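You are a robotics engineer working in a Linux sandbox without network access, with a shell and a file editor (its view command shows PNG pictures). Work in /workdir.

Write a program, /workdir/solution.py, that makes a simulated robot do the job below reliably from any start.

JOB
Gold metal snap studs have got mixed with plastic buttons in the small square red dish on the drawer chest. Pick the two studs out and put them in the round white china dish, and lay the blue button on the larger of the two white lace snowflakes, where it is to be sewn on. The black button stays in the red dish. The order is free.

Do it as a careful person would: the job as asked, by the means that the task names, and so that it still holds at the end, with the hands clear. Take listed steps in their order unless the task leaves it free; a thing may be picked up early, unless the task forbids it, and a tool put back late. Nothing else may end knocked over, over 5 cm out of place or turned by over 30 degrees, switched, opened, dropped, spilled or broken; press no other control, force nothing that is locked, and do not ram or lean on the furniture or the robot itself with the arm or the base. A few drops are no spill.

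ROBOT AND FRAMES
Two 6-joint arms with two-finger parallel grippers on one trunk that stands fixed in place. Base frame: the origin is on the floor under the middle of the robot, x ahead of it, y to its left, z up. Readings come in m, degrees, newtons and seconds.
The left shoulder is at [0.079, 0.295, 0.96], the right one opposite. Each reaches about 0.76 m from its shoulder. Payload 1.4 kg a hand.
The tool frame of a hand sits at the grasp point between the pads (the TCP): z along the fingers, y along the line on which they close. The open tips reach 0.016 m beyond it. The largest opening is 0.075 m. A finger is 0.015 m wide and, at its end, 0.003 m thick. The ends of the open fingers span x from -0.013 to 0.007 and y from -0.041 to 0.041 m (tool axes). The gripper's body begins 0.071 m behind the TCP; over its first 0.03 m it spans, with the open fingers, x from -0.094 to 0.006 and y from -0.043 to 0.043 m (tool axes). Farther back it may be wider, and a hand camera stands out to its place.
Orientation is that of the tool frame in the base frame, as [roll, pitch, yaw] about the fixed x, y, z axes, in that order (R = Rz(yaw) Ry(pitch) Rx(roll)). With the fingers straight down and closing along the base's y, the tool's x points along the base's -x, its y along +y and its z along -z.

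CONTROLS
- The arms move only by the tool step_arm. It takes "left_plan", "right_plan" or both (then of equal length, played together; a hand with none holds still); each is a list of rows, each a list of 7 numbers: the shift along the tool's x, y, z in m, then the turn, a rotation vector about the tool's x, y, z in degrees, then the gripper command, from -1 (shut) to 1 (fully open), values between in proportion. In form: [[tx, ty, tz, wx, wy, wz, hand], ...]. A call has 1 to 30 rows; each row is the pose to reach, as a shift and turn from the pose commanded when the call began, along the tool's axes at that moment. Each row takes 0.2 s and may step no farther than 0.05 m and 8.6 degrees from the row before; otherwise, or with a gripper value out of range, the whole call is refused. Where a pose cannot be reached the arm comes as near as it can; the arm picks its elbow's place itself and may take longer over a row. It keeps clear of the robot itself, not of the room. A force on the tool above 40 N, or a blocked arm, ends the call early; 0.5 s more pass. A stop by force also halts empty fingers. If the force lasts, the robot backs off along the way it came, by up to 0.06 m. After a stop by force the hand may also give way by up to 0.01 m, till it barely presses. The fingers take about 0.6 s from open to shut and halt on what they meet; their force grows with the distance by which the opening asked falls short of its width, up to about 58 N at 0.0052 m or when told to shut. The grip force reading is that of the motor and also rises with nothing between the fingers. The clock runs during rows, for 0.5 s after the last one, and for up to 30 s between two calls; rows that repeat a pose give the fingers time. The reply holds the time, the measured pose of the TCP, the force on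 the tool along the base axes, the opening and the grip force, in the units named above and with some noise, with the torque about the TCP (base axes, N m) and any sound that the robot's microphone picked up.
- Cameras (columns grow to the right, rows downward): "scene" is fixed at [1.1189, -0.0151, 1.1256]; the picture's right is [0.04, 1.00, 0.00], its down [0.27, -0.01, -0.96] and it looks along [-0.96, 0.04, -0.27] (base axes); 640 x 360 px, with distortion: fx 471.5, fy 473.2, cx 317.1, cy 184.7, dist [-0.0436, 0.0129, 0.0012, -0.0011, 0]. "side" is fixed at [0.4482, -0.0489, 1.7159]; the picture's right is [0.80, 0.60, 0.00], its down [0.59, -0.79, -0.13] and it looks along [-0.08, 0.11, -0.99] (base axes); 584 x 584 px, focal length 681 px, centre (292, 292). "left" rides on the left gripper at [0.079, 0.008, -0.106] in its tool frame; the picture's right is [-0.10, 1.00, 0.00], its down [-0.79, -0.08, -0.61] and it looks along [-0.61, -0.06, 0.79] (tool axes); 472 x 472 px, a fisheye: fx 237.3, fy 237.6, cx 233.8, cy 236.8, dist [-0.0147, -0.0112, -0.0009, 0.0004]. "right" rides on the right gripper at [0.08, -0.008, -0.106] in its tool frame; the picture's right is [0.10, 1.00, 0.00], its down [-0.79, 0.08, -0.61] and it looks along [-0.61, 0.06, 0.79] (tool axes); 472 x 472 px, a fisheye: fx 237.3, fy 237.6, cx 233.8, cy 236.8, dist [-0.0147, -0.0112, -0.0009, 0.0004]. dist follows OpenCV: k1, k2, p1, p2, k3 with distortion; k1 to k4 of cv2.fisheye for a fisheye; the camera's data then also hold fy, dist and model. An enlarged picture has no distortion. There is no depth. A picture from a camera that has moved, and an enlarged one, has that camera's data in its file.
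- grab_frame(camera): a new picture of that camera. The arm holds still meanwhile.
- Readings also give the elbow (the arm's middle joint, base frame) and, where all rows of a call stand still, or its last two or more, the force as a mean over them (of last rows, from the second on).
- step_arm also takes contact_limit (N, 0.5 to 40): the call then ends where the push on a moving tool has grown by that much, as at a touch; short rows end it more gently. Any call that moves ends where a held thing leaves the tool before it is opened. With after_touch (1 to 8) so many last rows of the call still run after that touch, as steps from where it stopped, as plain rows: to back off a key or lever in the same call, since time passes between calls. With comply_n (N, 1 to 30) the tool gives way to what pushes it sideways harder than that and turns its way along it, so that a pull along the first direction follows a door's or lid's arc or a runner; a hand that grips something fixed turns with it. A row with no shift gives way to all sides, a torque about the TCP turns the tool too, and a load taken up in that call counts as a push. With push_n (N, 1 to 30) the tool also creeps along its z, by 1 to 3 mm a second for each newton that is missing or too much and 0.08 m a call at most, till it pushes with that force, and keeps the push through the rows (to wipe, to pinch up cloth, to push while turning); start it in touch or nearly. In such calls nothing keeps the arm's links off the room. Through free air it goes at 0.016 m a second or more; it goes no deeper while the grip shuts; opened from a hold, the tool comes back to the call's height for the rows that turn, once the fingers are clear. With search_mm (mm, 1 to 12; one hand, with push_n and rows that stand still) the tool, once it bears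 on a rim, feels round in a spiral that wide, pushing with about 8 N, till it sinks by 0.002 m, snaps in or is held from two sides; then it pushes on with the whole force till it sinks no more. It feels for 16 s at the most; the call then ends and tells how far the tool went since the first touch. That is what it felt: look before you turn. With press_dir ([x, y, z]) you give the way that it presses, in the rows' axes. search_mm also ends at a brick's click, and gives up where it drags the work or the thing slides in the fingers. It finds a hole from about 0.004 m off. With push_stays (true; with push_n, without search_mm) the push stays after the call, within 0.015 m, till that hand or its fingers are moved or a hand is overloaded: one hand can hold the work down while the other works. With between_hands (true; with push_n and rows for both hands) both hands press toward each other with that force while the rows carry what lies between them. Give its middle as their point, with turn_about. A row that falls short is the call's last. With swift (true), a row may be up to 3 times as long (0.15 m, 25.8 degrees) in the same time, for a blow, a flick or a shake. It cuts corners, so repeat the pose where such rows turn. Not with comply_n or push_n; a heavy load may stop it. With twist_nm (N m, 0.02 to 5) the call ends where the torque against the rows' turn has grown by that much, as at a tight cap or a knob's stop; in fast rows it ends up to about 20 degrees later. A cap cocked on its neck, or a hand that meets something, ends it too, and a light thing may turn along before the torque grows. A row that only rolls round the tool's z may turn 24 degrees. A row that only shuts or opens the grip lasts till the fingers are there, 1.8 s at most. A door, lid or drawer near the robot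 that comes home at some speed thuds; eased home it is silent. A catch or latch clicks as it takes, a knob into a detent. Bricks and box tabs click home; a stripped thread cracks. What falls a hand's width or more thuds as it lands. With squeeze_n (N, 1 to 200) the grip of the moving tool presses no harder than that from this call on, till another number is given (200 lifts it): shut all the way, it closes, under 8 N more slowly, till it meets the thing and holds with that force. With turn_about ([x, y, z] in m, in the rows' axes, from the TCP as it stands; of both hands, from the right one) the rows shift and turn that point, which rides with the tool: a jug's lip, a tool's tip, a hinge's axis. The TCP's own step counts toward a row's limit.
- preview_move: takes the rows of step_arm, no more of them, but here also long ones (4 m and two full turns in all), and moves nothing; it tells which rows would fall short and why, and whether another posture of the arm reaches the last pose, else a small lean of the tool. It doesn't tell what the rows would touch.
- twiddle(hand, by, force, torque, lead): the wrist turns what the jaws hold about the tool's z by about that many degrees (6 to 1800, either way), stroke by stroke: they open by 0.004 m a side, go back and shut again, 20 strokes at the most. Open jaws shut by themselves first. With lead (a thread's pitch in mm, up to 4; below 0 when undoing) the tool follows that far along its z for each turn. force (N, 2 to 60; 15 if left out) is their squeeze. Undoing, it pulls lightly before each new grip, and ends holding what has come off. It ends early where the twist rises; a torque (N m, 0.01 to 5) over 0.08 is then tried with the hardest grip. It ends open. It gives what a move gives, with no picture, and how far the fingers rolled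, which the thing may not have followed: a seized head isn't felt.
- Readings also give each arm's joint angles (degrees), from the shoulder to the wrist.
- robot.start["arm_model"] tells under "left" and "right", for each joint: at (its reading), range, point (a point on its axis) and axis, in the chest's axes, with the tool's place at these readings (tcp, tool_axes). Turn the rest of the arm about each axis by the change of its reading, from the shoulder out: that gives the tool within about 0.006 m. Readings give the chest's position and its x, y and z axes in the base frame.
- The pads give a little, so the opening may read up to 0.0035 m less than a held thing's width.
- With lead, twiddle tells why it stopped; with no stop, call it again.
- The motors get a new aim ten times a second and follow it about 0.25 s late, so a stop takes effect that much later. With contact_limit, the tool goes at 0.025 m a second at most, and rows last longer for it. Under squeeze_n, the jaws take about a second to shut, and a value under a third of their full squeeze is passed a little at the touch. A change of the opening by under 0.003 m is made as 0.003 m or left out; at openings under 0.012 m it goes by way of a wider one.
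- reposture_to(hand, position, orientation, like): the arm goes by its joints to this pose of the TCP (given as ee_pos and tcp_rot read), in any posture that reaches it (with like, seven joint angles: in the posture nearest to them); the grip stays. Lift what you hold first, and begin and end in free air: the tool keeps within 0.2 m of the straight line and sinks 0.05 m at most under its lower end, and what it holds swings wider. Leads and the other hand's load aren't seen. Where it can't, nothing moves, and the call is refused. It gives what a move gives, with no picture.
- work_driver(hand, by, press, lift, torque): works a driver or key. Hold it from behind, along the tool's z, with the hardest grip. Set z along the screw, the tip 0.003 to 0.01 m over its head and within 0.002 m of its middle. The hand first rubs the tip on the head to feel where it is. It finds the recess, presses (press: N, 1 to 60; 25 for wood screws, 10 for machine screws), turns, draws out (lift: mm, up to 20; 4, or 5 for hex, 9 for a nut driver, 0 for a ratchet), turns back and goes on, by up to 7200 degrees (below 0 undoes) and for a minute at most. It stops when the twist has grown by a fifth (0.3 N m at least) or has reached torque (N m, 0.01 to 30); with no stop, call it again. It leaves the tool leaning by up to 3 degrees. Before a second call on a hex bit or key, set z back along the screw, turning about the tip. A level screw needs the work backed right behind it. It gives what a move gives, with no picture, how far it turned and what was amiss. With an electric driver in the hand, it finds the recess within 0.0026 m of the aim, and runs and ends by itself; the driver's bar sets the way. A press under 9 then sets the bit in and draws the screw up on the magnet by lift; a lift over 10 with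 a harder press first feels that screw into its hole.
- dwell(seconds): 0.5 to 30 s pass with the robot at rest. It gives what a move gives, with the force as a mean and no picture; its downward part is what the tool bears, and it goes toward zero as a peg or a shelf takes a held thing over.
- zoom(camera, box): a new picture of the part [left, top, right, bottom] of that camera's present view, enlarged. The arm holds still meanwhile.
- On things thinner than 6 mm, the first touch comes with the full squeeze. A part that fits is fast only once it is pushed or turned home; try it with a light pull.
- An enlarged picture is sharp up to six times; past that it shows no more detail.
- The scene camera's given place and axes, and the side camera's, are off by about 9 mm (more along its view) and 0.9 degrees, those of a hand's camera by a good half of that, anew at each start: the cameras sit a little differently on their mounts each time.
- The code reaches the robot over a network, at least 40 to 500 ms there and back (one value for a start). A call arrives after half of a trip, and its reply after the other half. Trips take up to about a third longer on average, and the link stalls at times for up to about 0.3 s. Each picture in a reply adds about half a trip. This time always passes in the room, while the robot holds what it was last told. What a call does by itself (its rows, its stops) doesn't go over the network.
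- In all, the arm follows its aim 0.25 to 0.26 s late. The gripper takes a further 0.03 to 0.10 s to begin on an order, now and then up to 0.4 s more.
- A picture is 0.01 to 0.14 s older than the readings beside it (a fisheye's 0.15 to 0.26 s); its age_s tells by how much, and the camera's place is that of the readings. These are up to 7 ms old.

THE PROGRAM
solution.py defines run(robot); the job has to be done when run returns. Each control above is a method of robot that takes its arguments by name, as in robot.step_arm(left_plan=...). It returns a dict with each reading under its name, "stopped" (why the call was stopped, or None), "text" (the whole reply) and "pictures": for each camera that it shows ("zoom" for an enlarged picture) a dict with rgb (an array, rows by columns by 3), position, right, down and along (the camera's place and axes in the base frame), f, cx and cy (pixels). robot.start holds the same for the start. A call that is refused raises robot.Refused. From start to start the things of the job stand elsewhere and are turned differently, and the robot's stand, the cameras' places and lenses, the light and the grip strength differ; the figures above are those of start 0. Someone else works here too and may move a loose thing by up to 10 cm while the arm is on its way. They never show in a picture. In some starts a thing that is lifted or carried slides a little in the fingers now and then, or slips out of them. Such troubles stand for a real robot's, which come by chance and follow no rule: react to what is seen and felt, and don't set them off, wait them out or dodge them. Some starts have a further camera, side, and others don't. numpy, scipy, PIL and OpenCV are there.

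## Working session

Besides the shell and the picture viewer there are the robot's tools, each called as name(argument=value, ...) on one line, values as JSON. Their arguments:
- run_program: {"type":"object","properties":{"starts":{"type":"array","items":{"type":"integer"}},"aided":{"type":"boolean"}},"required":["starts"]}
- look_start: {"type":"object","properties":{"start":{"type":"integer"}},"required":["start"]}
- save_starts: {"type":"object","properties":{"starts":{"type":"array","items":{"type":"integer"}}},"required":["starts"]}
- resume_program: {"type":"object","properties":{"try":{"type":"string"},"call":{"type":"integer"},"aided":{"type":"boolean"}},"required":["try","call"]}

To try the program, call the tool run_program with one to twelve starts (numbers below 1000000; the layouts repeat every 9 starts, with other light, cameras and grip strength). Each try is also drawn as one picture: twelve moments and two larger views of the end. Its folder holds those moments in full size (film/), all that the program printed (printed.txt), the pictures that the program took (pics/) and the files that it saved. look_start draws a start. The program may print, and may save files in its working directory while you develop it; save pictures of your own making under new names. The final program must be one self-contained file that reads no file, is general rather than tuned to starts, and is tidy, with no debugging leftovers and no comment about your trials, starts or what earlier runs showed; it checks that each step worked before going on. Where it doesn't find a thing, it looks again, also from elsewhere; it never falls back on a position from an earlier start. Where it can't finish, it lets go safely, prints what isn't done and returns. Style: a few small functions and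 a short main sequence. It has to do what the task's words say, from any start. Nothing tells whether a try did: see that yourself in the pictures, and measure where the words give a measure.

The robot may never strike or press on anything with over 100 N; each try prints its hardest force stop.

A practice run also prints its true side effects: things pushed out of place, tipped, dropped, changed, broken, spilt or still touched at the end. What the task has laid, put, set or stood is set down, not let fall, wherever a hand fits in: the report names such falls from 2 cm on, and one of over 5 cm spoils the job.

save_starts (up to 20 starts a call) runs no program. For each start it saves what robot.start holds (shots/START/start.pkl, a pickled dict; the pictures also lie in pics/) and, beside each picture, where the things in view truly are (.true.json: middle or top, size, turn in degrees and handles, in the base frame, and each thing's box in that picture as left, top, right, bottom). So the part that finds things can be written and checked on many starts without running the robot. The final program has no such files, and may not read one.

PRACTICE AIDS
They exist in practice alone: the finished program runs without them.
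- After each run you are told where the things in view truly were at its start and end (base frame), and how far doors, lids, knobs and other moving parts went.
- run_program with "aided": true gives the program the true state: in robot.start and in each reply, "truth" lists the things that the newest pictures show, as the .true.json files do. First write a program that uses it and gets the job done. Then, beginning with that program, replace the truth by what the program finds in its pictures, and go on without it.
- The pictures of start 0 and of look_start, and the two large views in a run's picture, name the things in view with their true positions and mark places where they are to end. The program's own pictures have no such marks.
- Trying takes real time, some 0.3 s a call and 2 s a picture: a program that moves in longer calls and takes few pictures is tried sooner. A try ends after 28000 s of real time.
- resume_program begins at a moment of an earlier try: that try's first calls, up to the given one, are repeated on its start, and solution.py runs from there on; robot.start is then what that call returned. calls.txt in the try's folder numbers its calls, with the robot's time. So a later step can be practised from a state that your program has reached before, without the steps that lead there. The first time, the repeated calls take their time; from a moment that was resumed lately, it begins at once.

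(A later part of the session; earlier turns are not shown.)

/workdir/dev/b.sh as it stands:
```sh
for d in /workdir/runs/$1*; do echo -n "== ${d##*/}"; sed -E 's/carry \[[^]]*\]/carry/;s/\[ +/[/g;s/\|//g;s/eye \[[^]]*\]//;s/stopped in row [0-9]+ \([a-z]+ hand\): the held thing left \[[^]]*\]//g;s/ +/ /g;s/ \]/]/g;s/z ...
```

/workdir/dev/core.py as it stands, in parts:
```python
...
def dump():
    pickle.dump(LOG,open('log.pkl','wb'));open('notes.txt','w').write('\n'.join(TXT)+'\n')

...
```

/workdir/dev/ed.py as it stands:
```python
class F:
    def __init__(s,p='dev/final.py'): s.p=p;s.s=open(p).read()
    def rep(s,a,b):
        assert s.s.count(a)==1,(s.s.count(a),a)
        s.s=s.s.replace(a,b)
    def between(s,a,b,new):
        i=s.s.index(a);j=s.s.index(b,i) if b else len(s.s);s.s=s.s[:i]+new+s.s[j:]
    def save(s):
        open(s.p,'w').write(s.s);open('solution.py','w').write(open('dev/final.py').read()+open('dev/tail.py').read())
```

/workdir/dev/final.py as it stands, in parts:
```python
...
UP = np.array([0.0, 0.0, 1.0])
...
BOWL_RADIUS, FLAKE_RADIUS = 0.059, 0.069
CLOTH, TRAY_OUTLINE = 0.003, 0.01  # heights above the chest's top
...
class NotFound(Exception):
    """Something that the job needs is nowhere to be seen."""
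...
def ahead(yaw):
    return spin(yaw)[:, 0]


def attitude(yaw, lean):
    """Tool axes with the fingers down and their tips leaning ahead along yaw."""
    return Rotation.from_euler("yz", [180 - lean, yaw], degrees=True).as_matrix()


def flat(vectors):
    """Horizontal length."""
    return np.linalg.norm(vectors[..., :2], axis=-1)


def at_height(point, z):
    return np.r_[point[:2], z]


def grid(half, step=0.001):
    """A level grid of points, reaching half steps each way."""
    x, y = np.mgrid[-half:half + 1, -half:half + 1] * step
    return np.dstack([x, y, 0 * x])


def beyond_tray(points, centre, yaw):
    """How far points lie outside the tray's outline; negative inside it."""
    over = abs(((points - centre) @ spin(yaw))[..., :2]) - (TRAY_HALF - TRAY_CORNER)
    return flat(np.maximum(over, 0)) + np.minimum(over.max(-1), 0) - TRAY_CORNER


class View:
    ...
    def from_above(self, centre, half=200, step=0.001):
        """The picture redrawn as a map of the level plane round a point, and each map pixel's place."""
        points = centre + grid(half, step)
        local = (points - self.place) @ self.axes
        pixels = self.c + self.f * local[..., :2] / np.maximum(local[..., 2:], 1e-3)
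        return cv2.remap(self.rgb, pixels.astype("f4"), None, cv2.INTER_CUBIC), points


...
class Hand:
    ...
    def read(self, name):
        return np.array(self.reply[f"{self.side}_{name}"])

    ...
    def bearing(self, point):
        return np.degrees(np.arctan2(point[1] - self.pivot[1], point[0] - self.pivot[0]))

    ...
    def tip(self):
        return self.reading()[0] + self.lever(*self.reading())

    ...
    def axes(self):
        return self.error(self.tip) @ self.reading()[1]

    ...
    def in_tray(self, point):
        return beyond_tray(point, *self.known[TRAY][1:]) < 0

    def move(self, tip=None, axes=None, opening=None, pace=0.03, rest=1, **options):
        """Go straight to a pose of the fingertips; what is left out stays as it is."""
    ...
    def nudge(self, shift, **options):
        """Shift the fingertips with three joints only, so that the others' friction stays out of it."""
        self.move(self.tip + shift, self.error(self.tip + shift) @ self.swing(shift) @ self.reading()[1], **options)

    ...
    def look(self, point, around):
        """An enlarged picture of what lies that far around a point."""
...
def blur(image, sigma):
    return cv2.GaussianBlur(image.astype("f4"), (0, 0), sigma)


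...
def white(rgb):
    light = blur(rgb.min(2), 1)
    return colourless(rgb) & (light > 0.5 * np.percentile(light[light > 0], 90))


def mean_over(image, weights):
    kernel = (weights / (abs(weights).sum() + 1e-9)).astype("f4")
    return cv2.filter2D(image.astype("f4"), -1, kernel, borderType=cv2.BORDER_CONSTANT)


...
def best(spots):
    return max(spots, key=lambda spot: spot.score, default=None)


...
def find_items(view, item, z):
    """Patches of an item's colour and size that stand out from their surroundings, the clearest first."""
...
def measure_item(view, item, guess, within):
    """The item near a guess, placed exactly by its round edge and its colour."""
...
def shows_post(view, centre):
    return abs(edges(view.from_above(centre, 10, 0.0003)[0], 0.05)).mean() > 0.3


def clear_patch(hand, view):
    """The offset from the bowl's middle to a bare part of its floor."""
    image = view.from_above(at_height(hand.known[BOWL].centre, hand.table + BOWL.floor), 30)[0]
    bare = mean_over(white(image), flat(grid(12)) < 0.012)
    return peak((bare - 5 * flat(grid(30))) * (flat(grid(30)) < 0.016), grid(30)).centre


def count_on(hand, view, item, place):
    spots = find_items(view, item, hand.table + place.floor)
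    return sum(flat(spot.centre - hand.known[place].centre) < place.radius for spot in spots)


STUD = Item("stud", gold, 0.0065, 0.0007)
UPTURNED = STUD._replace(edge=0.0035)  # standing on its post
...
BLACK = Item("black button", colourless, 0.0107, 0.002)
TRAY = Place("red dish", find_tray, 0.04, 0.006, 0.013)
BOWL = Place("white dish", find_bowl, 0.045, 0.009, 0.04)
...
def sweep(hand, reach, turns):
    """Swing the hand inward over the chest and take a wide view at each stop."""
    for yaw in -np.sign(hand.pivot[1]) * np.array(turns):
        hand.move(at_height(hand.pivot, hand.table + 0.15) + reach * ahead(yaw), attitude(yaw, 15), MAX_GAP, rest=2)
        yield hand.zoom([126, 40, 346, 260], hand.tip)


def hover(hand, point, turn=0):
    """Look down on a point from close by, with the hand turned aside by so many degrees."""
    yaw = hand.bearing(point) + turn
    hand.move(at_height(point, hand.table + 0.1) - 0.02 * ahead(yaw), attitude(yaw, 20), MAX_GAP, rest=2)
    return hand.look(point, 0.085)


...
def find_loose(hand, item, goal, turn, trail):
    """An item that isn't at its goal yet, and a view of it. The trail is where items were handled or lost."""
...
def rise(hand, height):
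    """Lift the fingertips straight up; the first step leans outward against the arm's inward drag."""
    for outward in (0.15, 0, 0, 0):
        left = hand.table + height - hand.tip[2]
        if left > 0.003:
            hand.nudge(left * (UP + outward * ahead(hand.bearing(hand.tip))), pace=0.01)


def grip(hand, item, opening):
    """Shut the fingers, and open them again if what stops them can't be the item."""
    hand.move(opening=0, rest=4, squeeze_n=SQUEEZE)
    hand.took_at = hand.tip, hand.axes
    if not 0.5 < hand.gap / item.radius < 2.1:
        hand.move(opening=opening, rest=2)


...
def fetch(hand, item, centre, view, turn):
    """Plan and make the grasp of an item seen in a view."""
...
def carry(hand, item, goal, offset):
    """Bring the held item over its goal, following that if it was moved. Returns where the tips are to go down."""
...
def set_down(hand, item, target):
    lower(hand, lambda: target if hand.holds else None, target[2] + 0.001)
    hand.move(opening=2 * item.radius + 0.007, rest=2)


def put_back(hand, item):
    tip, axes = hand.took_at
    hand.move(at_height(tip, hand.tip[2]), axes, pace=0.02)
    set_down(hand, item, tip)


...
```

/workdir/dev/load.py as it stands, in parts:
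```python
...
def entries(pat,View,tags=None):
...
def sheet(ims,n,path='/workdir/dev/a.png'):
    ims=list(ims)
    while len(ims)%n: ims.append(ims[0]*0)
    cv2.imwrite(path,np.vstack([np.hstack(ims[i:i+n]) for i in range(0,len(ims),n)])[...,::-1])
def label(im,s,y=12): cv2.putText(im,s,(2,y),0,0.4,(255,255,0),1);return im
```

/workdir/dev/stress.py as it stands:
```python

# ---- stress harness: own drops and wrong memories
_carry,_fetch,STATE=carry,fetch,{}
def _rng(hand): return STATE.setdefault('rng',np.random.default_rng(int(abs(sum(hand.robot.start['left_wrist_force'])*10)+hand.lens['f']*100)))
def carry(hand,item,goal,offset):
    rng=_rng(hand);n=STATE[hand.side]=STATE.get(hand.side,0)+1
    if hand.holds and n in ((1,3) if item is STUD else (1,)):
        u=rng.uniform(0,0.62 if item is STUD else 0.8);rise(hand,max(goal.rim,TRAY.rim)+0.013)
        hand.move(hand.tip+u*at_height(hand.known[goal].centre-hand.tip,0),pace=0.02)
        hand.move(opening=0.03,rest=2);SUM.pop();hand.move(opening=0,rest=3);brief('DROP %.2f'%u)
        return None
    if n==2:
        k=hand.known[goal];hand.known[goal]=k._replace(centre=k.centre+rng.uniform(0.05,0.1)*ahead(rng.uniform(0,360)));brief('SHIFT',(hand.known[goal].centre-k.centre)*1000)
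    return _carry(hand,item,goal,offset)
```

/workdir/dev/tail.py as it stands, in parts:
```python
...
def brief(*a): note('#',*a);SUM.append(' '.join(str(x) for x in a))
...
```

View /workdir/dev/a.png

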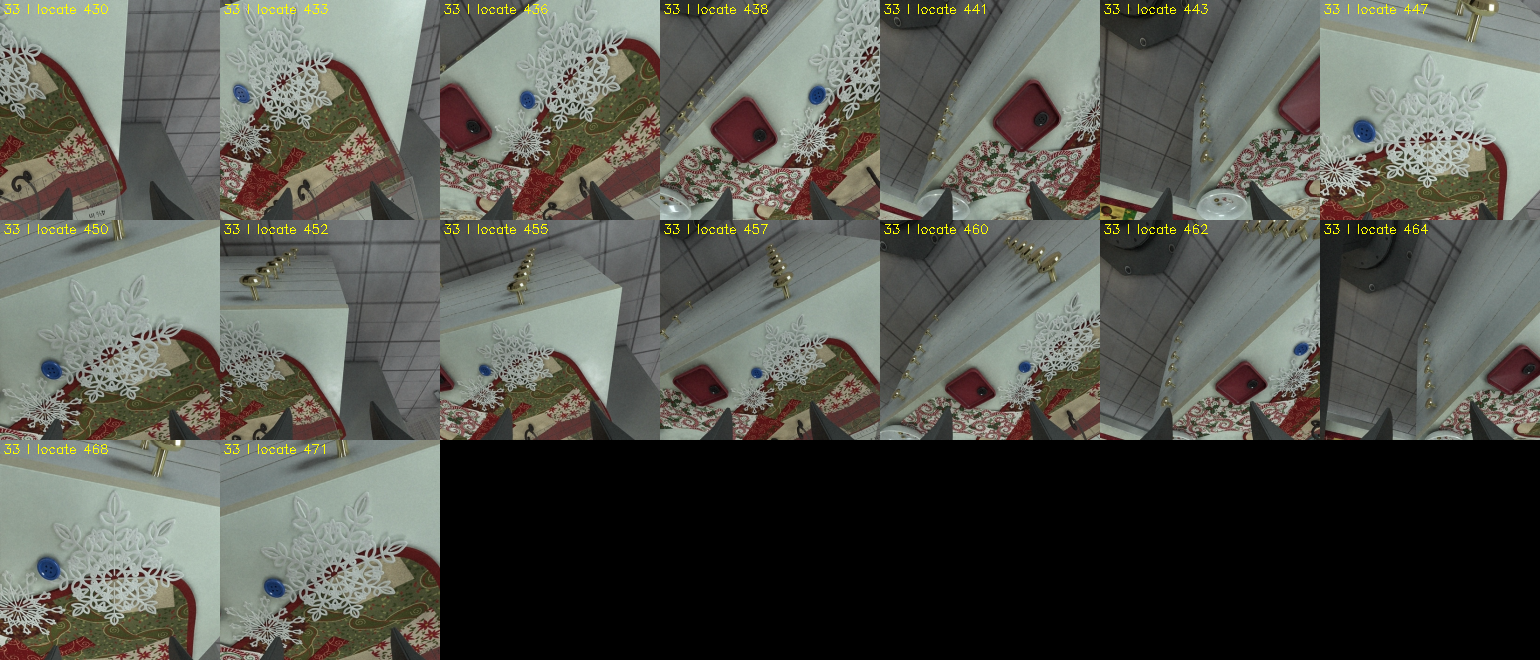

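```bash
cd /workdir; cat > dev/t22.py <<'E'
import sys,pickle,glob;sys.path.insert(0,'dev')
from final import *
from load import *
from multiprocessing import Pool
np.set_printoptions(suppress=True,precision=2,linewidth=200)
TR={0:(.45,.06),2:(.4,.01),4:(.45,-.04),8:(.45,-.04),7:(.4,-.04)}
P=[(0.7,3,0.7,0),(0.7,3,1.2,0),(1.0,4,1.5,0),(0.7,3,0.7,1),(0.7,3,1.2,1),(1.0,4,1.5,1)]
def maps(view,table):
    image, points = view.from_above(at_height(view.aim, table + CLOTH))
    light = np.log(image.min(2) + 15.0);W=mean_over(white(image), flat(grid(40)) < 0.04);out=[]
    offsets = [(u, v) for u in range(1, 70, 2) for v in range(1, 70, 2) if 0.36 < np.hypot(u, v) * 0.001 / FLAKE_RADIUS < 0.9]
    for s1,s2,s3,n in P:
        raw=np.tanh((blur(light, s1) - blur(light, s2)) / 0.08)
        lace=blur(raw,s3)
        if n: lace=lace-blur(lace,4)
        lace = np.pad(lace, 70);size, alike = len(image), 0
        for u, v in offsets:
            a, b, c, d = (lace[70 + i:70 + i + size, 70 + j:70 + j + size] for i, j in ((u, v), (-v, u), (-u, -v), (v, -u)))
            alike += (a + c) * (b + d) / len(offsets)
        out.append(alike*W/0.4)
    return out,points
def work(d):
    n=int(d.split('start')[-1]);F=np.r_[np.add(TR.get(n%9,(.45,.01)),(.02,.181)),0];R=[]
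    for l,v in entries(d,View,('locate','count','carry')):
        if l['side']!='left': continue
        if l['tag']=='locate' and abs(l['pose'][0][2]-l['table']-0.1)<0.02 and flat(v.aim-F)>0.15 and len(R)%3: continue
        S,p=maps(v,l['table']);near=flat(p-F)<0.03
        R.append((n,l['t'],flat(v.aim-F)<0.03,l['tag']=='carry',*[(s*near).max() for s in S],*[(s*~near).max() for s in S]))
    return R
if __name__=='__main__':
    R=np.array(sum(Pool(4).map(work,sorted(glob.glob('runs/01[346]*'))),[]));pickle.dump(R,open('dev/t22.pkl','wb'));k=len(P)
    T=R[(R[:,2]>0)&(R[:,3]==0),4:4+k];C=R[(R[:,2]>0)&(R[:,3]>0),4:4+k];N=R[:,4+k:]
    print(len(T),len(C),len(N));print(np.percentile(T,[0,10,50],0));print(np.percentile(C,[0,10,50],0));print(np.percentile(N,[50,95,100],0))
E
time OMP_NUM_THREADS=1 python dev/t22.py
```

```text
67 37 258
[[0.76 0.58 0.52 0.48 0.32 0.31]
 [1.2  0.7  0.63 1.02 0.51 0.4 ]
 [1.57 0.89 0.76 1.34 0.67 0.49]]
[[0.23 0.12 0.11 0.21 0.1  0.07]
 [0.53 0.26 0.25 0.5  0.24 0.17]
 [0.96 0.5  0.43 0.89 0.41 0.31]]
[[0.36 0.29 0.41 0.2  0.13 0.13]
 [0.67 0.43 0.6  0.56 0.33 0.3 ]
 [0.84 0.58 0.85 0.68 0.41 0.39]]
real	2m33.036s
user	4m46.837s
sys	0m0.713s
```

```bash
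cd /workdir; cat > dev/e3.py <<'E'
import sys;sys.path.insert(0,'dev')
from ed import F
f=F()
f.between('def locate','def find_loose','''def recognise(hand, place, view):
    """Whether a view shows a place about where it was last seen. A sure match becomes its known position."""
    last, spot = hand.known[place], place.find(view, hand.table)
    if spot.score >= 1:
        hand.known[place] = spot
    return flat(spot.centre - last.centre) < (0.03 if spot.score >= 1 else 0.015 if last.score >= 1 else 0)


def locate(hand, place, turn=0):
    """See a place from close by, searching the top anew if it isn't where it was last seen."""
    for reach in (None, 0.47, 0.38):
        if reach:
            hand.known[place] = best(place.find(view, hand.table) for view in sweep(hand, reach, range(-4, 57, 12)))
        for aside in (turn, turn - 25):
            view = hover(hand, hand.known[place].centre, aside)
            if recognise(hand, place, view):
                return view
    raise NotFound(f"the {place.name} is not to be found")


''')
f.between('        now = goal.find(hand.look','    return None\n\n\ndef set_down','''        seen = recognise(hand, goal, hand.look(spot.centre, 0.12))
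''')
f.rep('''def grip(hand''','''def ease_off(hand):
    """Lift the fingertips just off the cloth, so that they don't gather it up as they shut."""
    floor = hand.tip[2]
    for step in [0.008] + [0.002] * 15:
        if hand.tip[2] < floor + EASE:
            hand.nudge(step * (UP + 0.15 * ahead(hand.bearing(hand.tip))))


EASE = 0.001


def grip(hand''')
f.rep('''        if settled:
            grip(''','''        if settled:
            if not hand.in_tray(centre):
                ease_off(hand)
            grip(''')
f.save()
E
python dev/e3.py; cat >> dev/tail.py <<'E'
_ease=ease_off
def ease_off(h):
    t=h.tip;_ease(h);y=h.axes[:,1];d=h.tip-t;brief('ease',np.array([np.cross(y,UP)@d,y@d,d[2]])*1000)
E
cat > dev/exp3.py <<'E'

# ---- grasps on the cloth
def deliver(hand,item,count,goal):
    global EASE
    if hand.side=='left': raise NotFound('skip')
    rng=np.random.default_rng(int(hand.lens['f']*100))
    locate(hand,BOWL);locate(hand,TRAY)
    home=at_height(hand.known[TRAY].centre+[0.03,-0.1,0],hand.table+CLOTH)
    trials=[0.3,1,2]*5;trials=trials[rng.integers(3):]
    trail=[]
    for n in range(20):
        if not trials: break
        view=hover(hand,home);EASE=0.001
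        spot=best(measure_item(view,item,s.centre,0.004) for s in find_items(view,item,hand.table+CLOTH) if flat(s.centre-home)<0.05 and beyond_tray(s.centre,*hand.known[TRAY][1:])>0.012)
        found=(spot.centre,view) if spot and spot.score>0.6 else find_loose(hand,item,goal,0,trail)
        if not found: break
        up=not shows_post(found[1],found[0]) or (spot and 0.6<spot.score<1.5)
        if not up and not hand.in_tray(found[0]): EASE=trials.pop(0)/1000;brief('\n FLAT',EASE*1000)
        else: brief('\n   ')
        trail.append(found[0]);fetch(hand,item,*found,0)
        if hand.holds:
            if up:
                rise(hand,0.04);hand.move(at_height(home,hand.table+0.04),attitude(hand.bearing(home),10)@Rotation.from_euler('x',70,degrees=True).as_matrix()*1 if 0 else attitude(hand.bearing(home),-55));hand.move(opening=0.03,rest=2);SUM.pop()
            else:
                hand.took_at=at_height(home,hand.table+CLOTH),hand.took_at[1]
                put_back(hand,item);SUM.pop();SUM.pop()
        rise(hand,BOWL.rim+0.02)
    return True
_survey=survey
def survey(hand):
    if hand.side=='right': _survey(hand)
E
python - <<'E'
s=open('/workdir/dev/exp3.py').read()
i=s.index("                rise(hand,0.04)");j=s.index("            else:\n                hand.took_at")
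s=s[:i]+"""                t=carry(hand,item,goal,0)
                if t is not None: set_down(hand,item,t)
                elif hand.holds: put_back(hand,item)
"""+s[j:]
open('/workdir/dev/exp3.py','w').write(s)
E
cat dev/final.py dev/tail.py dev/exp3.py > solution.py; python -c "import solution"
```

```text
(no output)
```

run_program(starts=[37,35,40,43], aided=true)

```text
start 37: the program ran to its end; ended at 667 s after 650 calls; force stops 0; side effects: none; picture: runs/017_start37/film.png
truly, at the start (base frame, m): snap stud middle [0.432, 0.028, 0.767], turned -90.0 degrees; bead dish middle [0.46, -0.198, 0.78], turned 158.0 degrees; snap stud middle [0.432, -0.008, 0.767], turned -90.0 degrees; button middle [0.468, -0.008, 0.767], turned -90.0 degrees; large lace snowflake middle [0.47, 0.191, 0.763], turned -78.0 degrees; stud dish middle [0.45, 0.01, 0.767], turned -90.0 degrees; button middle [0.468, 0.028, 0.766], turned -90.0 degrees; christmas stocking middle [0.55, -0.061, 0.762], its own corners [[0.562, 0.169, 0.763], [0.431, -0.216, 0.762], [0.731, -0.004, 0.763], [0.643, 0.124, 0.764]], 100% lying open; small lace snowflake middle [0.516, 0.096, 0.763], turned -85.0 degrees; top chest drawer middle [0.568, 0.03, 0.684], slid to 0.0 (shut 0.0, open 0.344); lace bowl middle [0.68, -0.191, 0.778], turned -78.0 degrees
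truly, at the end (base frame, m): snap stud middle [0.484, -0.086, 0.764], turned -91.0 degrees; bead dish middle [0.46, -0.197, 0.78], turned 157.0 degrees; snap stud middle [0.451, -0.2, 0.772], turned -50.0 degrees; button middle [0.469, -0.004, 0.767], turned -90.0 degrees; large lace snowflake middle [0.47, 0.19, 0.763], turned -79.0 degrees; small lace snowflake middle [0.517, 0.099, 0.771], turned -81.0 degrees; lace house middle [0.574, -0.493, 0.813], turned -57.0 degrees; button middle [0.468, 0.031, 0.766], turned -89.0 degrees; stud dish middle [0.452, 0.014, 0.767], turned -90.0 degrees; table runner middle [0.493, -0.555, 0.746], its own corners [[0.04, -0.378, 0.746], [0.04, -0.74, 0.746], [0.946, -0.74, 0.746], [0.946, -0.362, 0.746]], 100% lying open; christmas stocking middle [0.55, -0.061, 0.762], its own corners [[0.56, 0.168, 0.763], [0.431, -0.216, 0.762], [0.731, -0.003, 0.763], [0.64, 0.124, 0.764]], 100% lying open; lace card middle [0.698, -0.464, 0.819], turned -90.0 degrees; lace bowl middle [0.68, -0.191, 0.778], turned -78.0 degrees
truly, parts that move: top chest drawer slides from 0 (shut) to 344 (open) mm: 0 at the start, 0 to 0 on the way, 0 at the end; second chest drawer slides from 0 (shut) to 344 (open) mm: 0 at the start, 0 to 0 on the way, 0 at the end; third chest drawer slides from 0 (shut) to 344 (open) mm: 0 at the start, 0 to 0 on the way, 0 at the end; fourth chest drawer slides from 0 (shut) to 344 (open) mm: 0 at the start, 0 to 0 on the way, 0 at the end
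Not done: moving the blue button to the large snowflake (skip).

start 35: the program ran to its end; ended at 348 s after 310 calls; force stops 0; side effects: none; picture: runs/017_start35/film.png
truly, at the start (base frame, m): snap stud middle [0.432, -0.022, 0.766], turned -90.0 degrees; bead dish middle [0.464, -0.243, 0.78], turned -82.0 degrees; snap stud middle [0.432, -0.058, 0.767], turned -90.0 degrees; button middle [0.468, -0.058, 0.766], turned -90.0 degrees; large lace snowflake middle [0.47, 0.141, 0.763], turned -78.0 degrees; stud dish middle [0.45, -0.04, 0.766], turned -90.0 degrees; button middle [0.468, -0.022, 0.766], turned -90.0 degrees; small lace snowflake middle [0.516, 0.045, 0.763], turned -85.0 degrees; christmas stocking middle [0.55, -0.111, 0.762], its own corners [[0.562, 0.119, 0.763], [0.43, -0.266, 0.762], [0.731, -0.054, 0.763], [0.643, 0.074, 0.764]], 100% lying open; top chest drawer middle [0.568, -0.02, 0.684], slid to 0.0 (shut 0.0, open 0.344)
truly, at the end (base frame, m): snap stud middle [0.465, -0.232, 0.771], turned -154.0 degrees; bead dish middle [0.467, -0.243, 0.78], turned -81.0 degrees; snap stud middle [0.467, -0.252, 0.771], turned -115.0 degrees; button middle [0.468, -0.057, 0.766], turned -92.0 degrees; large lace snowflake middle [0.47, 0.141, 0.763], turned -78.0 degrees; stud dish middle [0.451, -0.037, 0.766], turned -93.0 degrees; christmas stocking middle [0.547, -0.113, 0.763], its own corners [[0.562, 0.121, 0.763], [0.429, -0.267, 0.762], [0.726, -0.053, 0.763], [0.632, 0.07, 0.769]], 100% lying open; button middle [0.469, -0.021, 0.766], turned -92.0 degrees; small lace snowflake middle [0.516, 0.045, 0.763], turned -85.0 degrees; lace house middle [0.574, -0.543, 0.813], turned -57.0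 degrees; lace bowl middle [0.68, -0.241, 0.778], turned -78.0 degrees; table runner middle [0.493, -0.605, 0.746], its own corners [[0.04, -0.428, 0.746], [0.04, -0.79, 0.746], [0.946, -0.79, 0.746], [0.946, -0.412, 0.746]], 100% lying open; lace card middle [0.698, -0.514, 0.819], turned -90.0 degrees
truly, parts that move: top chest drawer slides from 0 (shut) to 344 (open) mm: 0 at the start, 0 to 0 on the way, 0 at the end; second chest drawer slides from 0 (shut) to 344 (open) mm: 0 at the start, 0 to 0 on the way, 0 at the end; third chest drawer slides from 0 (shut) to 344 (open) mm: 0 at the start, 0 to 0 on the way, 0 at the end; fourth chest drawer slides from 0 (shut) to 344 (open) mm: 0 at the start, 0 to 0 on the way, 0 at the end
Not done: moving the blue button to the large snowflake (skip).

start 40: the program ran to its end; ended at 477 s after 403 calls; force stops 0; side effects: none; picture: runs/017_start40/film.png
truly, at the start (base frame, m): snap stud middle [0.432, -0.022, 0.767], turned -90.0 degrees; bead dish middle [0.473, -0.259, 0.78], turned -176.0 degrees; snap stud middle [0.432, -0.058, 0.767], turned -90.0 degrees; button middle [0.468, -0.058, 0.767], turned -90.0 degrees; large lace snowflake middle [0.47, 0.141, 0.763], turned -78.0 degrees; stud dish middle [0.45, -0.04, 0.767], turned -90.0 degrees; button middle [0.468, -0.022, 0.766], turned -90.0 degrees; small lace snowflake middle [0.516, 0.045, 0.763], turned -85.0 degrees; christmas stocking middle [0.55, -0.111, 0.762], its own corners [[0.562, 0.119, 0.763], [0.431, -0.265, 0.763], [0.731, -0.054, 0.763], [0.643, 0.074, 0.764]], 100% lying open; lace bowl middle [0.68, -0.241, 0.778], turned -78.0 degrees; top chest drawer middle [0.568, -0.02, 0.684], slid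 to 0.0 (shut 0.0, open 0.344); lace house middle [0.574, -0.543, 0.813], turned -57.0 degrees
truly, at the end (base frame, m): snap stud middle [0.468, -0.257, 0.772], turned 8.0 degrees; bead dish middle [0.473, -0.258, 0.78], turned -177.0 degrees; snap stud middle [0.472, -0.268, 0.77], turned 29.0 degrees; button middle [0.465, -0.057, 0.767], turned -93.0 degrees; large lace snowflake middle [0.47, 0.141, 0.763], turned -78.0 degrees; stud dish middle [0.449, -0.038, 0.767], turned -94.0 degrees; button middle [0.466, -0.022, 0.766], turned -93.0 degrees; christmas stocking middle [0.549, -0.112, 0.762], its own corners [[0.562, 0.119, 0.763], [0.431, -0.266, 0.762], [0.73, -0.054, 0.763], [0.639, 0.073, 0.764]], 100% lying open; small lace snowflake middle [0.516, 0.045, 0.763], turned -85.0 degrees; lace house middle [0.574, -0.543, 0.813], turned -57.0 degrees; table runner middle [0.493, -0.605, 0.746], its own corners [[0.04, -0.428, 0.746], [0.04, -0.79, 0.746], [0.946, -0.79, 0.746], [0.946, -0.412, 0.746]], 100% lying open; lace bowl middle [0.68, -0.241, 0.778], turned -78.0 degrees
truly, parts that move: top chest drawer slides from 0 (shut) to 344 (open) mm: 0 at the start, 0 to 0 on the way, 0 at the end; second chest drawer slides from 0 (shut) to 344 (open) mm: 0 at the start, 0 to 0 on the way, 0 at the end; third chest drawer slides from 0 (shut) to 344 (open) mm: 0 at the start, 0 to 0 on the way, 0 at the end; fourth chest drawer slides from 0 (shut) to 344 (open) mm: 0 at the start, 0 to 0 on the way, 0 at the end
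Not done: moving the blue button to the large snowflake (skip).

start 43: the program ran to its end; ended at 641 s after 562 calls; force stops 0; side effects: none; picture: runs/017_start43/film.png
truly, at the start (base frame, m): snap stud middle [0.382, -0.022, 0.767], turned -90.0 degrees; bead dish middle [0.412, -0.277, 0.779], turned 5.0 degrees; snap stud middle [0.382, -0.058, 0.767], turned -90.0 degrees; button middle [0.418, -0.058, 0.767], turned -90.0 degrees; large lace snowflake middle [0.42, 0.141, 0.763], turned -78.0 degrees; small lace snowflake middle [0.466, 0.045, 0.763], turned -85.0 degrees; button middle [0.418, -0.022, 0.766], turned -90.0 degrees; stud dish middle [0.4, -0.04, 0.767], turned -90.0 degrees; christmas stocking middle [0.5, -0.111, 0.762], its own corners [[0.512, 0.119, 0.763], [0.382, -0.266, 0.761], [0.681, -0.054, 0.763], [0.593, 0.074, 0.764]], 100% lying open; lace bowl middle [0.63, -0.241, 0.778], turned -78.0 degrees; tumbler ruler middle [0.683, 0.101, 0.859], turned -62.0 degrees; top chest drawer middle [0.518, -0.02, 0.684], slid to 0.0 (shut 0.0, open 0.344); quilted placemat middle [0.63, 0.077, 0.761], its own corners [[0.422, 0.225, 0.762], [0.564, -0.154, 0.762], [0.849, -0.068, 0.762], [0.694, 0.31, 0.762]], 100% lying open; wrought easel middle [0.697, 0.104, 0.887], turned -62.0 degrees; lace house middle [0.524, -0.543, 0.813], turned -57.0 degrees; lace card middle [0.648, -0.514, 0.819], turned -90.0 degrees
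truly, at the end (base frame, m): snap stud middle [0.41, -0.086, 0.762], turned -61.0 degrees; bead dish middle [0.412, -0.276, 0.779], turned 5.0 degrees; snap stud middle [0.41, -0.275, 0.77], turned -66.0 degrees; button middle [0.426, -0.051, 0.766], turned -92.0 degrees; large lace snowflake middle [0.42, 0.141, 0.763], turned -78.0 degrees; christmas stocking middle [0.498, -0.113, 0.763], its own corners [[0.512, 0.12, 0.763], [0.382, -0.264, 0.761], [0.677, -0.057, 0.763], [0.585, 0.07, 0.767]], 100% lying open; stud dish middle [0.41, -0.032, 0.766], turned -93.0 degrees; lace house middle [0.524, -0.543, 0.813], turned -57.0 degrees; small lace snowflake middle [0.467, 0.047, 0.763], turned -85.0 degrees; button middle [0.427, -0.015, 0.766], turned -92.0 degrees; lace bowl middle [0.63, -0.241, 0.778], turned -78.0 degrees; lace card middle [0.648, -0.514, 0.819], turned -90.0 degrees; table runner middle [0.443, -0.605, 0.746], its own corners [[-0.01, -0.427, 0.746], [-0.01, -0.79, 0.746], [0.896, -0.79, 0.746], [0.896, -0.412, 0.746]], 100% lying open; tumbler ruler middle [0.683, 0.101, 0.859], turned -62.0 degrees
truly, parts that move: top chest drawer slides from 0 (shut) to 344 (open) mm: 0 at the start, 0 to 0 on the way, 0 at the end; second chest drawer slides from 0 (shut) to 344 (open) mm: 0 at the start, 0 to 0 on the way, 0 at the end; third chest drawer slides from 0 (shut) to 344 (open) mm: 0 at the start, 0 to 0 on the way, 0 at the end; fourth chest drawer slides from 0 (shut) to 344 (open) mm: 0 at the start, 0 to 0 on the way, 0 at the end
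Not done: moving the blue button to the large snowflake (skip).
```

```bash
cd /workdir; sh dev/b.sh 017 | sed -E 's/rel z/down/g'
```

```text
== 017_start35
 right table 756 sag [0.9 3.8 -2.5] 
 t34 loose [422.1 -55.5 762.6] 
 r0.2 yaw10 lean4 b1 op22 z63.1 shut g11.7 rel [0.9 -0.5 0.7] g11.7 
 FLAT 2.0 r0.6 yaw-20 lean4 b-0 op20 z60.5 z60.4 ease [1.1 0.7 2.1] shut g4.3 rel [-0.7 0.2 0.7] g4.3 STOP 141.4 lower 
 t151 loose [422.4 -20.2 763.2] 
 r0.1 yaw-40 lean2 b3 op23 z63.1 shut g11.6 rel [2.9 1.4 0.7] g11.6 
 r0.1 yaw0 lean2 b3 op23 z60.6 ease [0.1 -0.6 1.2] shut g3.7 rel None g3.7 carry g3.7 down67.1 F1.4 
 r0.1 yaw0 lean2 b3 op23 z60.4 z60.7 ease [0.4 0.2 1.2] shut g3.7 rel [4.7 -1. 0.7] g3.7 carry g3.7 down67.8 F5.5 
 t343 loose None
== 017_start37
 right table 760 sag [-1. 2.1 -0.4] 
 t30 loose [428.7 -8.2 764.4] 
 r0.2 yaw0 lean4 b1 op22 z64.5 shut g11.7 rel [0.4 -0.8 0.7] g11.7 
 FLAT 2.0 r1.7 yaw60 lean30 b1 op23 z61.5 ease [0.1 -2. 2.1] shut g0.0 rel None g23.0 
 FLAT 0.3 r0.2 yaw-110 lean4 b1 op23 z64.0 z63.4 ease [0.2 0. 0.6] shut g11.2 rel [2. -2.1 0.7] g11.1 
 UP r0.1 yaw-50 lean2 b3 op22 z62.5 ease [0.2 0.1 1.1] shut g10.9 rel [3.7 -0.1 3.5] g10.9 carry g10.9 STOP 187.3 lower LOST 187.3 lower [446.4 -203.8 780.2] 
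 t195 loose [430.2 26.8 764.7] 
 r0.1 yaw-40 lean2 b3 op23 z65.9 shut g11.6 rel [0.8 -0.9 0.7] g11.6 
 FLAT 1.0 r0.1 yaw-80 lean2 b3 op23 z63.0 ease [0. 0. 1.] shut g8.5 rel [0.5 0.3 0.7] g8.3 
 FLAT 2.0 r0.2 yaw-80 lean4 b2 op23 z63.5 ease [0.1 -0.8 2.1] shut g0.0 rel [-0.2 -2.5 0.7] g21.9 
 t337 loose [542.2 71.3 762.7] 
 UP r0.1 yaw0 lean30 b4 op23 z64.1 ease [0.9 -0.9 1.1] shut g0.0 rel None g23.0 
 t393 loose [548.4 143.9 762.7] 
 FLAT 0.3 NOPLAN 
 t420 loose [541.7 136.6 762.7] 
 FLAT 1.0 NOPLAN 
 t446 loose [557.2 153.9 762.7] 
 FLAT 2.0 NOPLAN 
 t471 loose [560.4 157.1 762.7] 
 FLAT 0.3 NOPLAN 
 t497 loose [548.7 144.9 762.7] 
 FLAT 1.0 NOPLAN 
 t523 loose [546.7 75.6 762.7] 
 FLAT 2.0 r0.3 yaw0 lean30 b0 op23 z64.9 z65.2 z65.8 ease [1. 0.2 3.4] shut g0.0 rel None g23.0 
 t605 loose [595.4 155.1 762.7] 
 FLAT 0.3 NOPLAN 
 t632 loose [561.9 157.9 762.7] 
 FLAT 1.0 NOPLAN 
 t660 loose [611.7 114.6 762.7] 
 FLAT 2.0 NOPLAN
== 017_start40
 right table 757 sag [-0.1 0.4 2.7] 
 t34 loose [429.4 -52.1 764.4] 
 r0.2 yaw10 lean4 b2 op22 z64.0 shut g11.7 rel [1.3 0.7 0.7] g11.7 
 FLAT 2.0 r0.9 yaw80 lean30 b0 op23 z61.4 z61.3 ease [0.7 0.5 4.5] shut g0.0 rel [-1.1 1.7 0.7] g23.1 
 FLAT 0.3 r0.8 yaw80 lean30 b0 op23 z61.3 ease [0.2 0.2 0.4] shut g3.5 rel [-0.8 -1.5 0.7] g3.5 
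 r0.1 yaw-40 lean2 b3 op23 z61.3 ease [0.4 0.5 1.4] shut g3.7 rel [6.2 3.2 0.7] g3.7 carry g3.7 down68.2 F1.1 
 t242 loose [429.4 -16.3 764.1] 
 r0.1 yaw-40 lean2 b3 op22 z64.7 shut g11.9 rel [1.9 0.5 0.7] g11.9 
 FLAT 1.0 r1.2 yaw80 lean30 b0 op23 z61.3 ease [-0.1 0.2 1.1] shut g11.4 rel [-0.3 -1.2 0.7] g11.4 
 FLAT 2.0 r0.1 yaw-50 lean2 b3 op23 z61.3 ease [2.1 2.2 2.5] shut g3.7 rel [3.5 0.7 0.7] g3.7 
 UP r0.4 yaw-20 lean2 b0 op23 z61.6 ease [0.1 0.2 2.9] shut g11.4 rel [0.1 1.7 3.5] g11.4 carry g11.4 down70.1 F8.2 
 t471 loose None
== 017_start43
 right table 752 sag [0.2 4. 0.1] 
 t34 loose [370. -16.5 765.4] 
 r0.1 yaw-40 lean2 b3 op23 z66.0 shut g11.9 rel [1.1 -0.9 0.7] g11.9 STOP 63.4 put_back 
 t72 loose [369.2 -49. 765.9] 
 r0.2 yaw10 lean4 b1 op21 z65.1 z65.2 shut g11.6 rel [1.5 -0.2 0.7] g11.6 
 FLAT 2.0 r0.2 yaw-70 lean2 b3 op23 z62.5 ease [-0.3 0.2 2.] shut g3.5 rel [2.5 -1. 0.7] g3.5 
 r0.4 yaw-50 lean4 b2 op20 z62.2 ease [1.8 1.9 1.2] shut g0.0 rel None g20.0 
 FLAT 0.3 r0.2 yaw50 lean4 b2 op23 z62.6 ease [-0. -0.1 0.7] shut g0.0 rel [0.2 0.9 0.7] g22.9 
 FLAT 1.0 r0.3 yaw-110 lean4 b1 op21 z64.2 z64.1 ease [-0.9 2.1 1.3] shut g7.8 rel [0.3 1.5 0.7] g7.8 
 FLAT 2.0 r0.2 yaw-50 lean4 b1 op23 z62.4 ease [-0.6 -0. 2.1] shut g0.0 rel [-0.7 -1. 0.7] g22.9 
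 FLAT 0.3 r0.2 yaw-110 lean2 b3 op23 z64.1 ease [-0.1 0.7 1.1] shut g8.1 rel [1.4 0.4 0.7] g8.1 
 FLAT 1.0 r0.1 yaw0 lean2 b3 op23 z61.5 ease [-1. -0.2 1.3] shut g3.5 rel [0.3 -0.3 0.7] g3.5 
 t456 loose [390. -86. 762.3] 
 FLAT 2.0 r1.7 yaw-40 lean30 b1 op22 z71.8 z62.6 gone rel None g22.3 
 FLAT 0.3 r0.4 yaw-110 lean4 b1 op20 z64.4 ease [-0.2 -0.2 0.8] shut g3.5 rel [-0.4 -0.7 0.7] g3.5 
 UP r0.1 yaw-60 lean2 b3 op23 z62.7 ease [0.1 1. 1.3] shut g11.6 rel [3.3 1.3 3.5] g11.6 carry g11.6 down67.4 F1.4 
 t636 loose None
```

```bash
cd /workdir; cat > dev/t21.py <<'E'
import sys;sys.path.insert(0,'dev')
from final import *
from load import *
ims=[]
for pat,cond in (('37',lambda l:(295<l['t']<326 and l['tag']!='lower')),('43',lambda l:55<l['t']<73 and l['tag']!='lower' or 612<l['t']<626)):
    for l,v in entries('runs/017_start'+pat,View):
        if cond(l): ims.append(label(cv2.resize(v.rgb,(380,380),interpolation=cv2.INTER_AREA),'%s %s %.0f'%(pat,l['tag'],l['t'])))
print(len(ims));sheet(ims[:12],4)
E
python dev/t21.py; grep -B3 -A6 'STOP 63.4' runs/017_start43/notes.txt | sed -E 's/ +/ /g' | cut -c1-200; grep -B5 -A2 'STOP 187.3' runs/017_start37/notes.txt | sed -E 's/ +/ /g' | cut -c1-200
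```

```text
15
r 61.5 rise want [ 0. 0. 19.8] moved [-0.4 -0.9 20.5] at [367.2 -20.9 788.6] F [-0.3, 0.8, -1.4] gap 0.0119 
# rel [ 1.1 -0.9 0.7] g11.9
r 63.4 put_back want [ 51.6 -112. 0. ] moved [ 46.4 -98.8 -0. ] at [ 413.6 -119.7 788.6] F [-1.7, 0.1, -2.5] gap 0.0 stopped in row 7 (right hand): the held thing left the tool; the commanded pose is 
# STOP 63.4 put_back stopped in row 7 (right hand): the held thing left [ 413.6 -119.7 788.6]
# LOST 63.4 put_back [ 413.6 -119.7 788.6]
r 64.9 set_down want [0. 0. 0.] moved [-0.2 0.4 -0.4] at [ 413.4 -119.3 788.2] F [-0.2, -0.1, 0.7] gap 0.02 
# PUTBACK
r 66.6 rise want [ 4.2 2.2 31.7] moved [ 1. 0.6 24.5] at [ 414.4 -118.7 812.7] F [2.7, 0.6, -1.6] gap 0.02 
r 67.7 rise want [0. 0. 7.2] moved [1.3 0.6 8.5] at [ 415.7 -118.1 821.2] F [1.2, 0.0, -1.0] gap 0.02 
r 69.8 want [-15.1 -23.3 38.7] moved [-13.5 -24.2 42.3] at [ 402.2 -142.3 863.5] F [3.3, 2.0, -0.5] gap 0.0751 
# carry [ 447.6 -204. 767.7] g10.9
r 183.9 lower want [ -2.4 -1. -12. ] moved [ 0.6 0.5 -3.2] at [ 451.9 -202. 811.2] F [-1.1, 0.3, 1.9] gap 0.0109 
r 184.8 lower want [ -3.3 -1.6 -12. ] moved [ -5. -1.9 -13.9] at [ 446.9 -203.9 797.3] F [-1.6, 0.3, 0.9] gap 0.0109 
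r 185.8 lower want [ 0.5 -0. -12. ] moved [ -1.6 -0.4 -12.6] at [ 445.2 -204.3 784.7] F [-2.7, -1.2, 0.1] gap 0.0109 
r 187.3 lower want [ 1.4 0.2 -5. ] moved [ 1.1 0.5 -4.4] at [ 446.4 -203.8 780.2] F [0.4, 0.7, -0.1] gap 0.0 stopped in row 2 (right hand): the held thing left the tool; the commanded pose is now the 
# STOP 187.3 lower stopped in row 2 (right hand): the held thing left [ 446.4 -203.8 780.2]
# LOST 187.3 lower [ 446.4 -203.8 780.2]
r 188.7 set_down want [0. 0. 0.] moved [ 0.1 -0.2 -0. ] at [ 446.5 -204. 780.2] F [0.5, -0.2, 0.4] gap 0.0201 
```

View /workdir/dev/a.png

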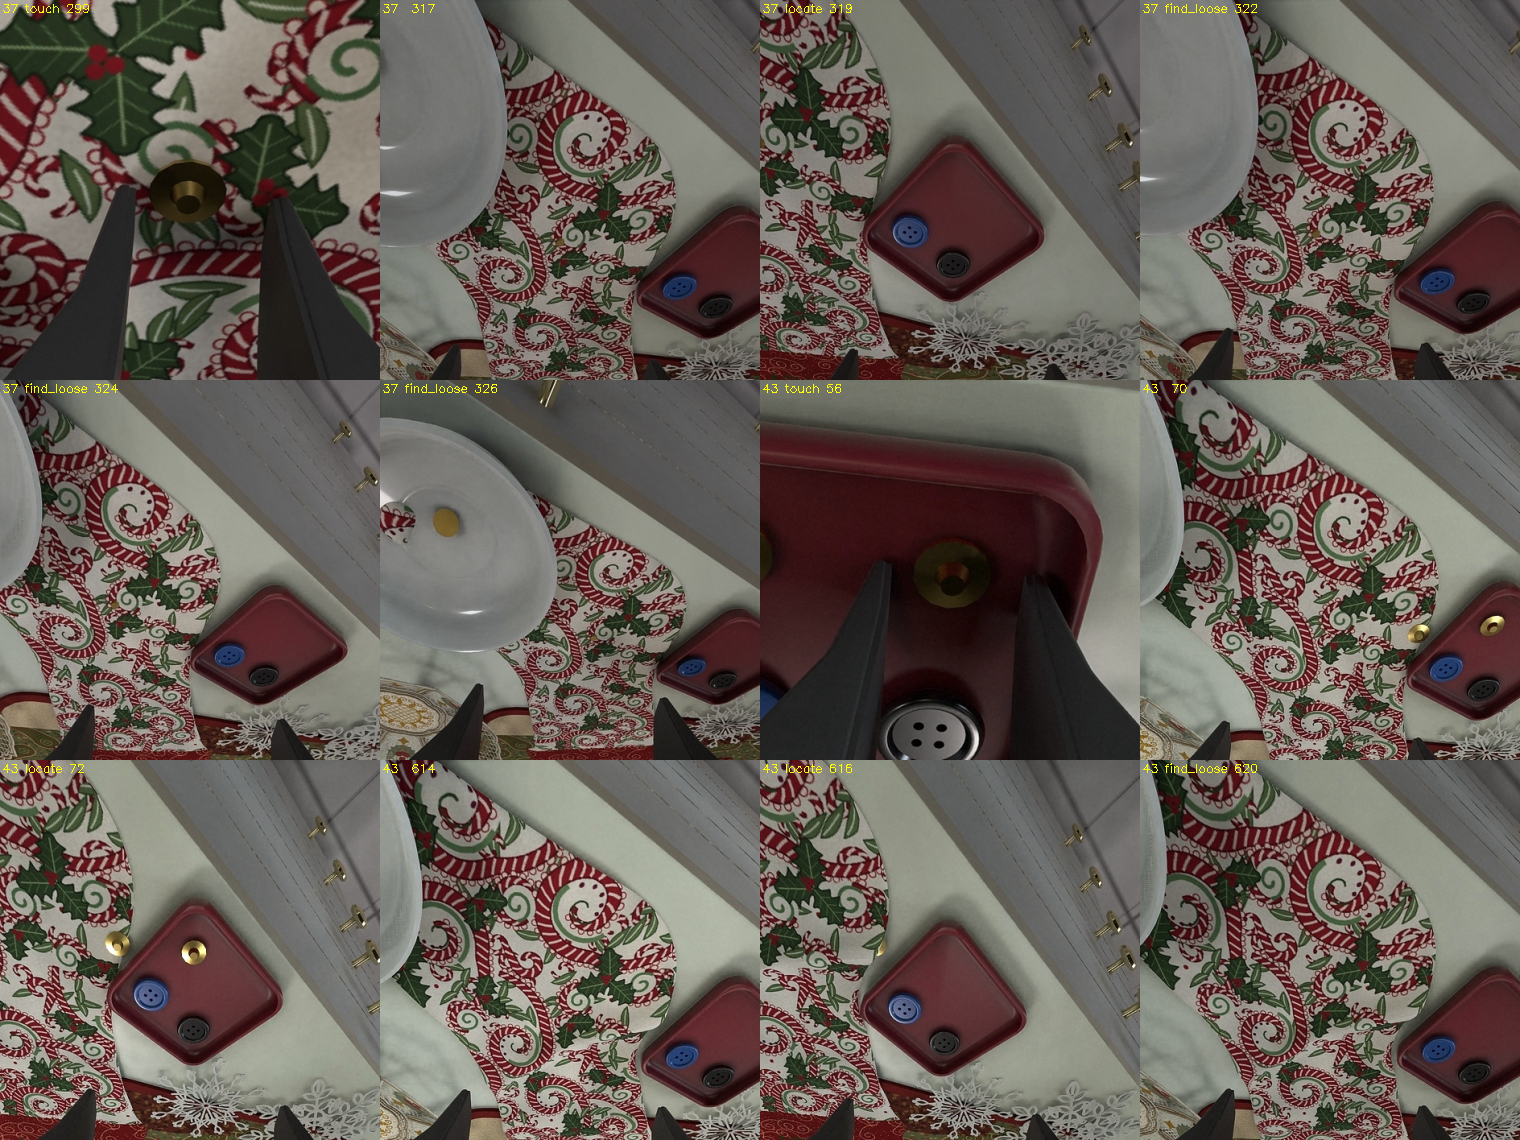

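```bash
cd /workdir; cat > dev/t23.py <<'E'
import sys;sys.path.insert(0,'dev')
from final import *
from load import *
for pat in ('37','40'):
    for l,v in list(entries('runs/017_start'+pat,View,('',)))[1:3]:
        print(pat,l['t'],[(k.name[:5],(s.centre[:2]*1000).round().tolist(),round(s.score,2)) for k in (STUD,BLACK) for s in find_items(v,k,.762) if s.score>.6 and flat(s.centre-v.aim)<.04])
E
python dev/t23.py; cat > dev/e4.py <<'E'
import sys;sys.path.insert(0,'dev')
from ed import F
f=F()
f.rep("floor + EASE:","floor + 0.0007:")
f.rep("EASE = 0.001\n\n\n","")
f.between('def find_loose','# ---------------------------------------------------------------- picking and placing','''def find_loose(hand, item, goal, turn, tried):
    """An item that isn't at its goal yet, and a view of it: in the tray, along the way or round about."""
    def loose(view, z):
        return [measure_item(view, item, spot.centre, 0.004) for spot in find_items(view, item, z)
                if flat(spot.centre - view.aim) < 0.1 and flat(spot.centre - hand.known[goal].centre) > goal.radius]

    def weighed(spot):  # likelier near the way, and less likely where grasps have already failed
        failures = sum(flat(point - spot.centre) < 0.006 for point in tried)
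        return spot._replace(score=spot.score - 6 * flat(way - spot.centre).min() - 0.15 * failures)

    view = locate(hand, TRAY, turn)
    spot = best(spot for spot in loose(view, hand.table + TRAY.floor) if hand.in_tray(spot.centre))
    if spot:
        return spot.centre, view
    way, finds = np.linspace(hand.known[TRAY].centre, hand.known[goal].centre, 7), []
    for point in (*way[1::2], *(way[0] + 0.08 * ahead(yaw) for yaw in (-50, 0, 50, 110)), *tried[-1:]):
        finds += map(weighed, loose(hover(hand, point, turn), hand.table + CLOTH))
        if finds and best(finds).score > 1.2:
            break
    if finds and best(finds).score > 0.55:
        return best(finds).centre, hover(hand, best(finds).centre, turn)
    return None


''')
f.rep('''              if spot.score > 0.6 and flat(spot.centre - centre) > 1.5 * item.radius]''','''              if spot.score > 0.6 and hand.in_tray(spot.centre) and flat(spot.centre - centre) > 1.5 * item.radius]''')
f.rep('''        item = UPTURNED
''','''        item = UPTURNED
    elif not hand.in_tray(centre):
        item = item._replace(edge=0.002)  # the fingers sink into cloth, the item doesn't
''')
f.between('def deliver','def park','''def deliver(hand, item, count, goal):
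    """Move items to their goal till that many are seen lying there."""
    tried = []
    for turn in (0,) * count + (0, 30, -30) * 3:
        view = locate(hand, goal, turn)
        if count_on(hand, view, item, goal) >= count:
            return True
        offset = clear_patch(hand, view) if goal is BOWL else 0
        found = find_loose(hand, item, goal, turn, tried)
        if found:
            tried.append(found[0])
            fetch(hand, item, *found, turn)
        target = carry(hand, item, goal, offset)
        if target is not None:
            set_down(hand, item, target)
        elif hand.holds:
            put_back(hand, item)
        rise(hand, BOWL.rim + 0.02)
    return count_on(hand, locate(hand, goal), item, goal) >= count


''')
f.save()
E
python dev/e4.py; sed -i "s/if n==2:/if n==2 and hand.holds and rng.uniform()<0.3:/;s/rng=_rng(hand);n=STATE\[hand.side\]=STATE.get(hand.side,0)+1/rng=_rng(hand);n=STATE[hand.side]=STATE.get(hand.side,0)+hand.holds/;s/rise(hand,max(goal.rim,TRAY.rim)+0.013)/rise(hand,max(goal.rim*(u>0.45),TRAY.rim)+0.013)/" dev/stress.py; cat dev/final.py dev/tail.py dev/stress.py > solution.py; python -c "import solution"
```

```text
37 65.8 [('stud', [479.0, -89.0], 1.34), ('black', [467.0, -72.0], 0.66), ('black', [492.0, -60.0], 0.62)]
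37 97.8 [('stud', [481.0, -76.0], 1.3), ('black', [491.0, -59.0], 0.61)]
40 79.1 [('stud', [480.0, -129.0], 0.89), ('black', [470.0, -145.0], 0.66), ('black', [470.0, -114.0], 0.64)]
40 139.7 [('stud', [478.0, -127.0], 0.84), ('black', [469.0, -144.0], 0.66), ('black', [469.0, -111.0], 0.62)]
```

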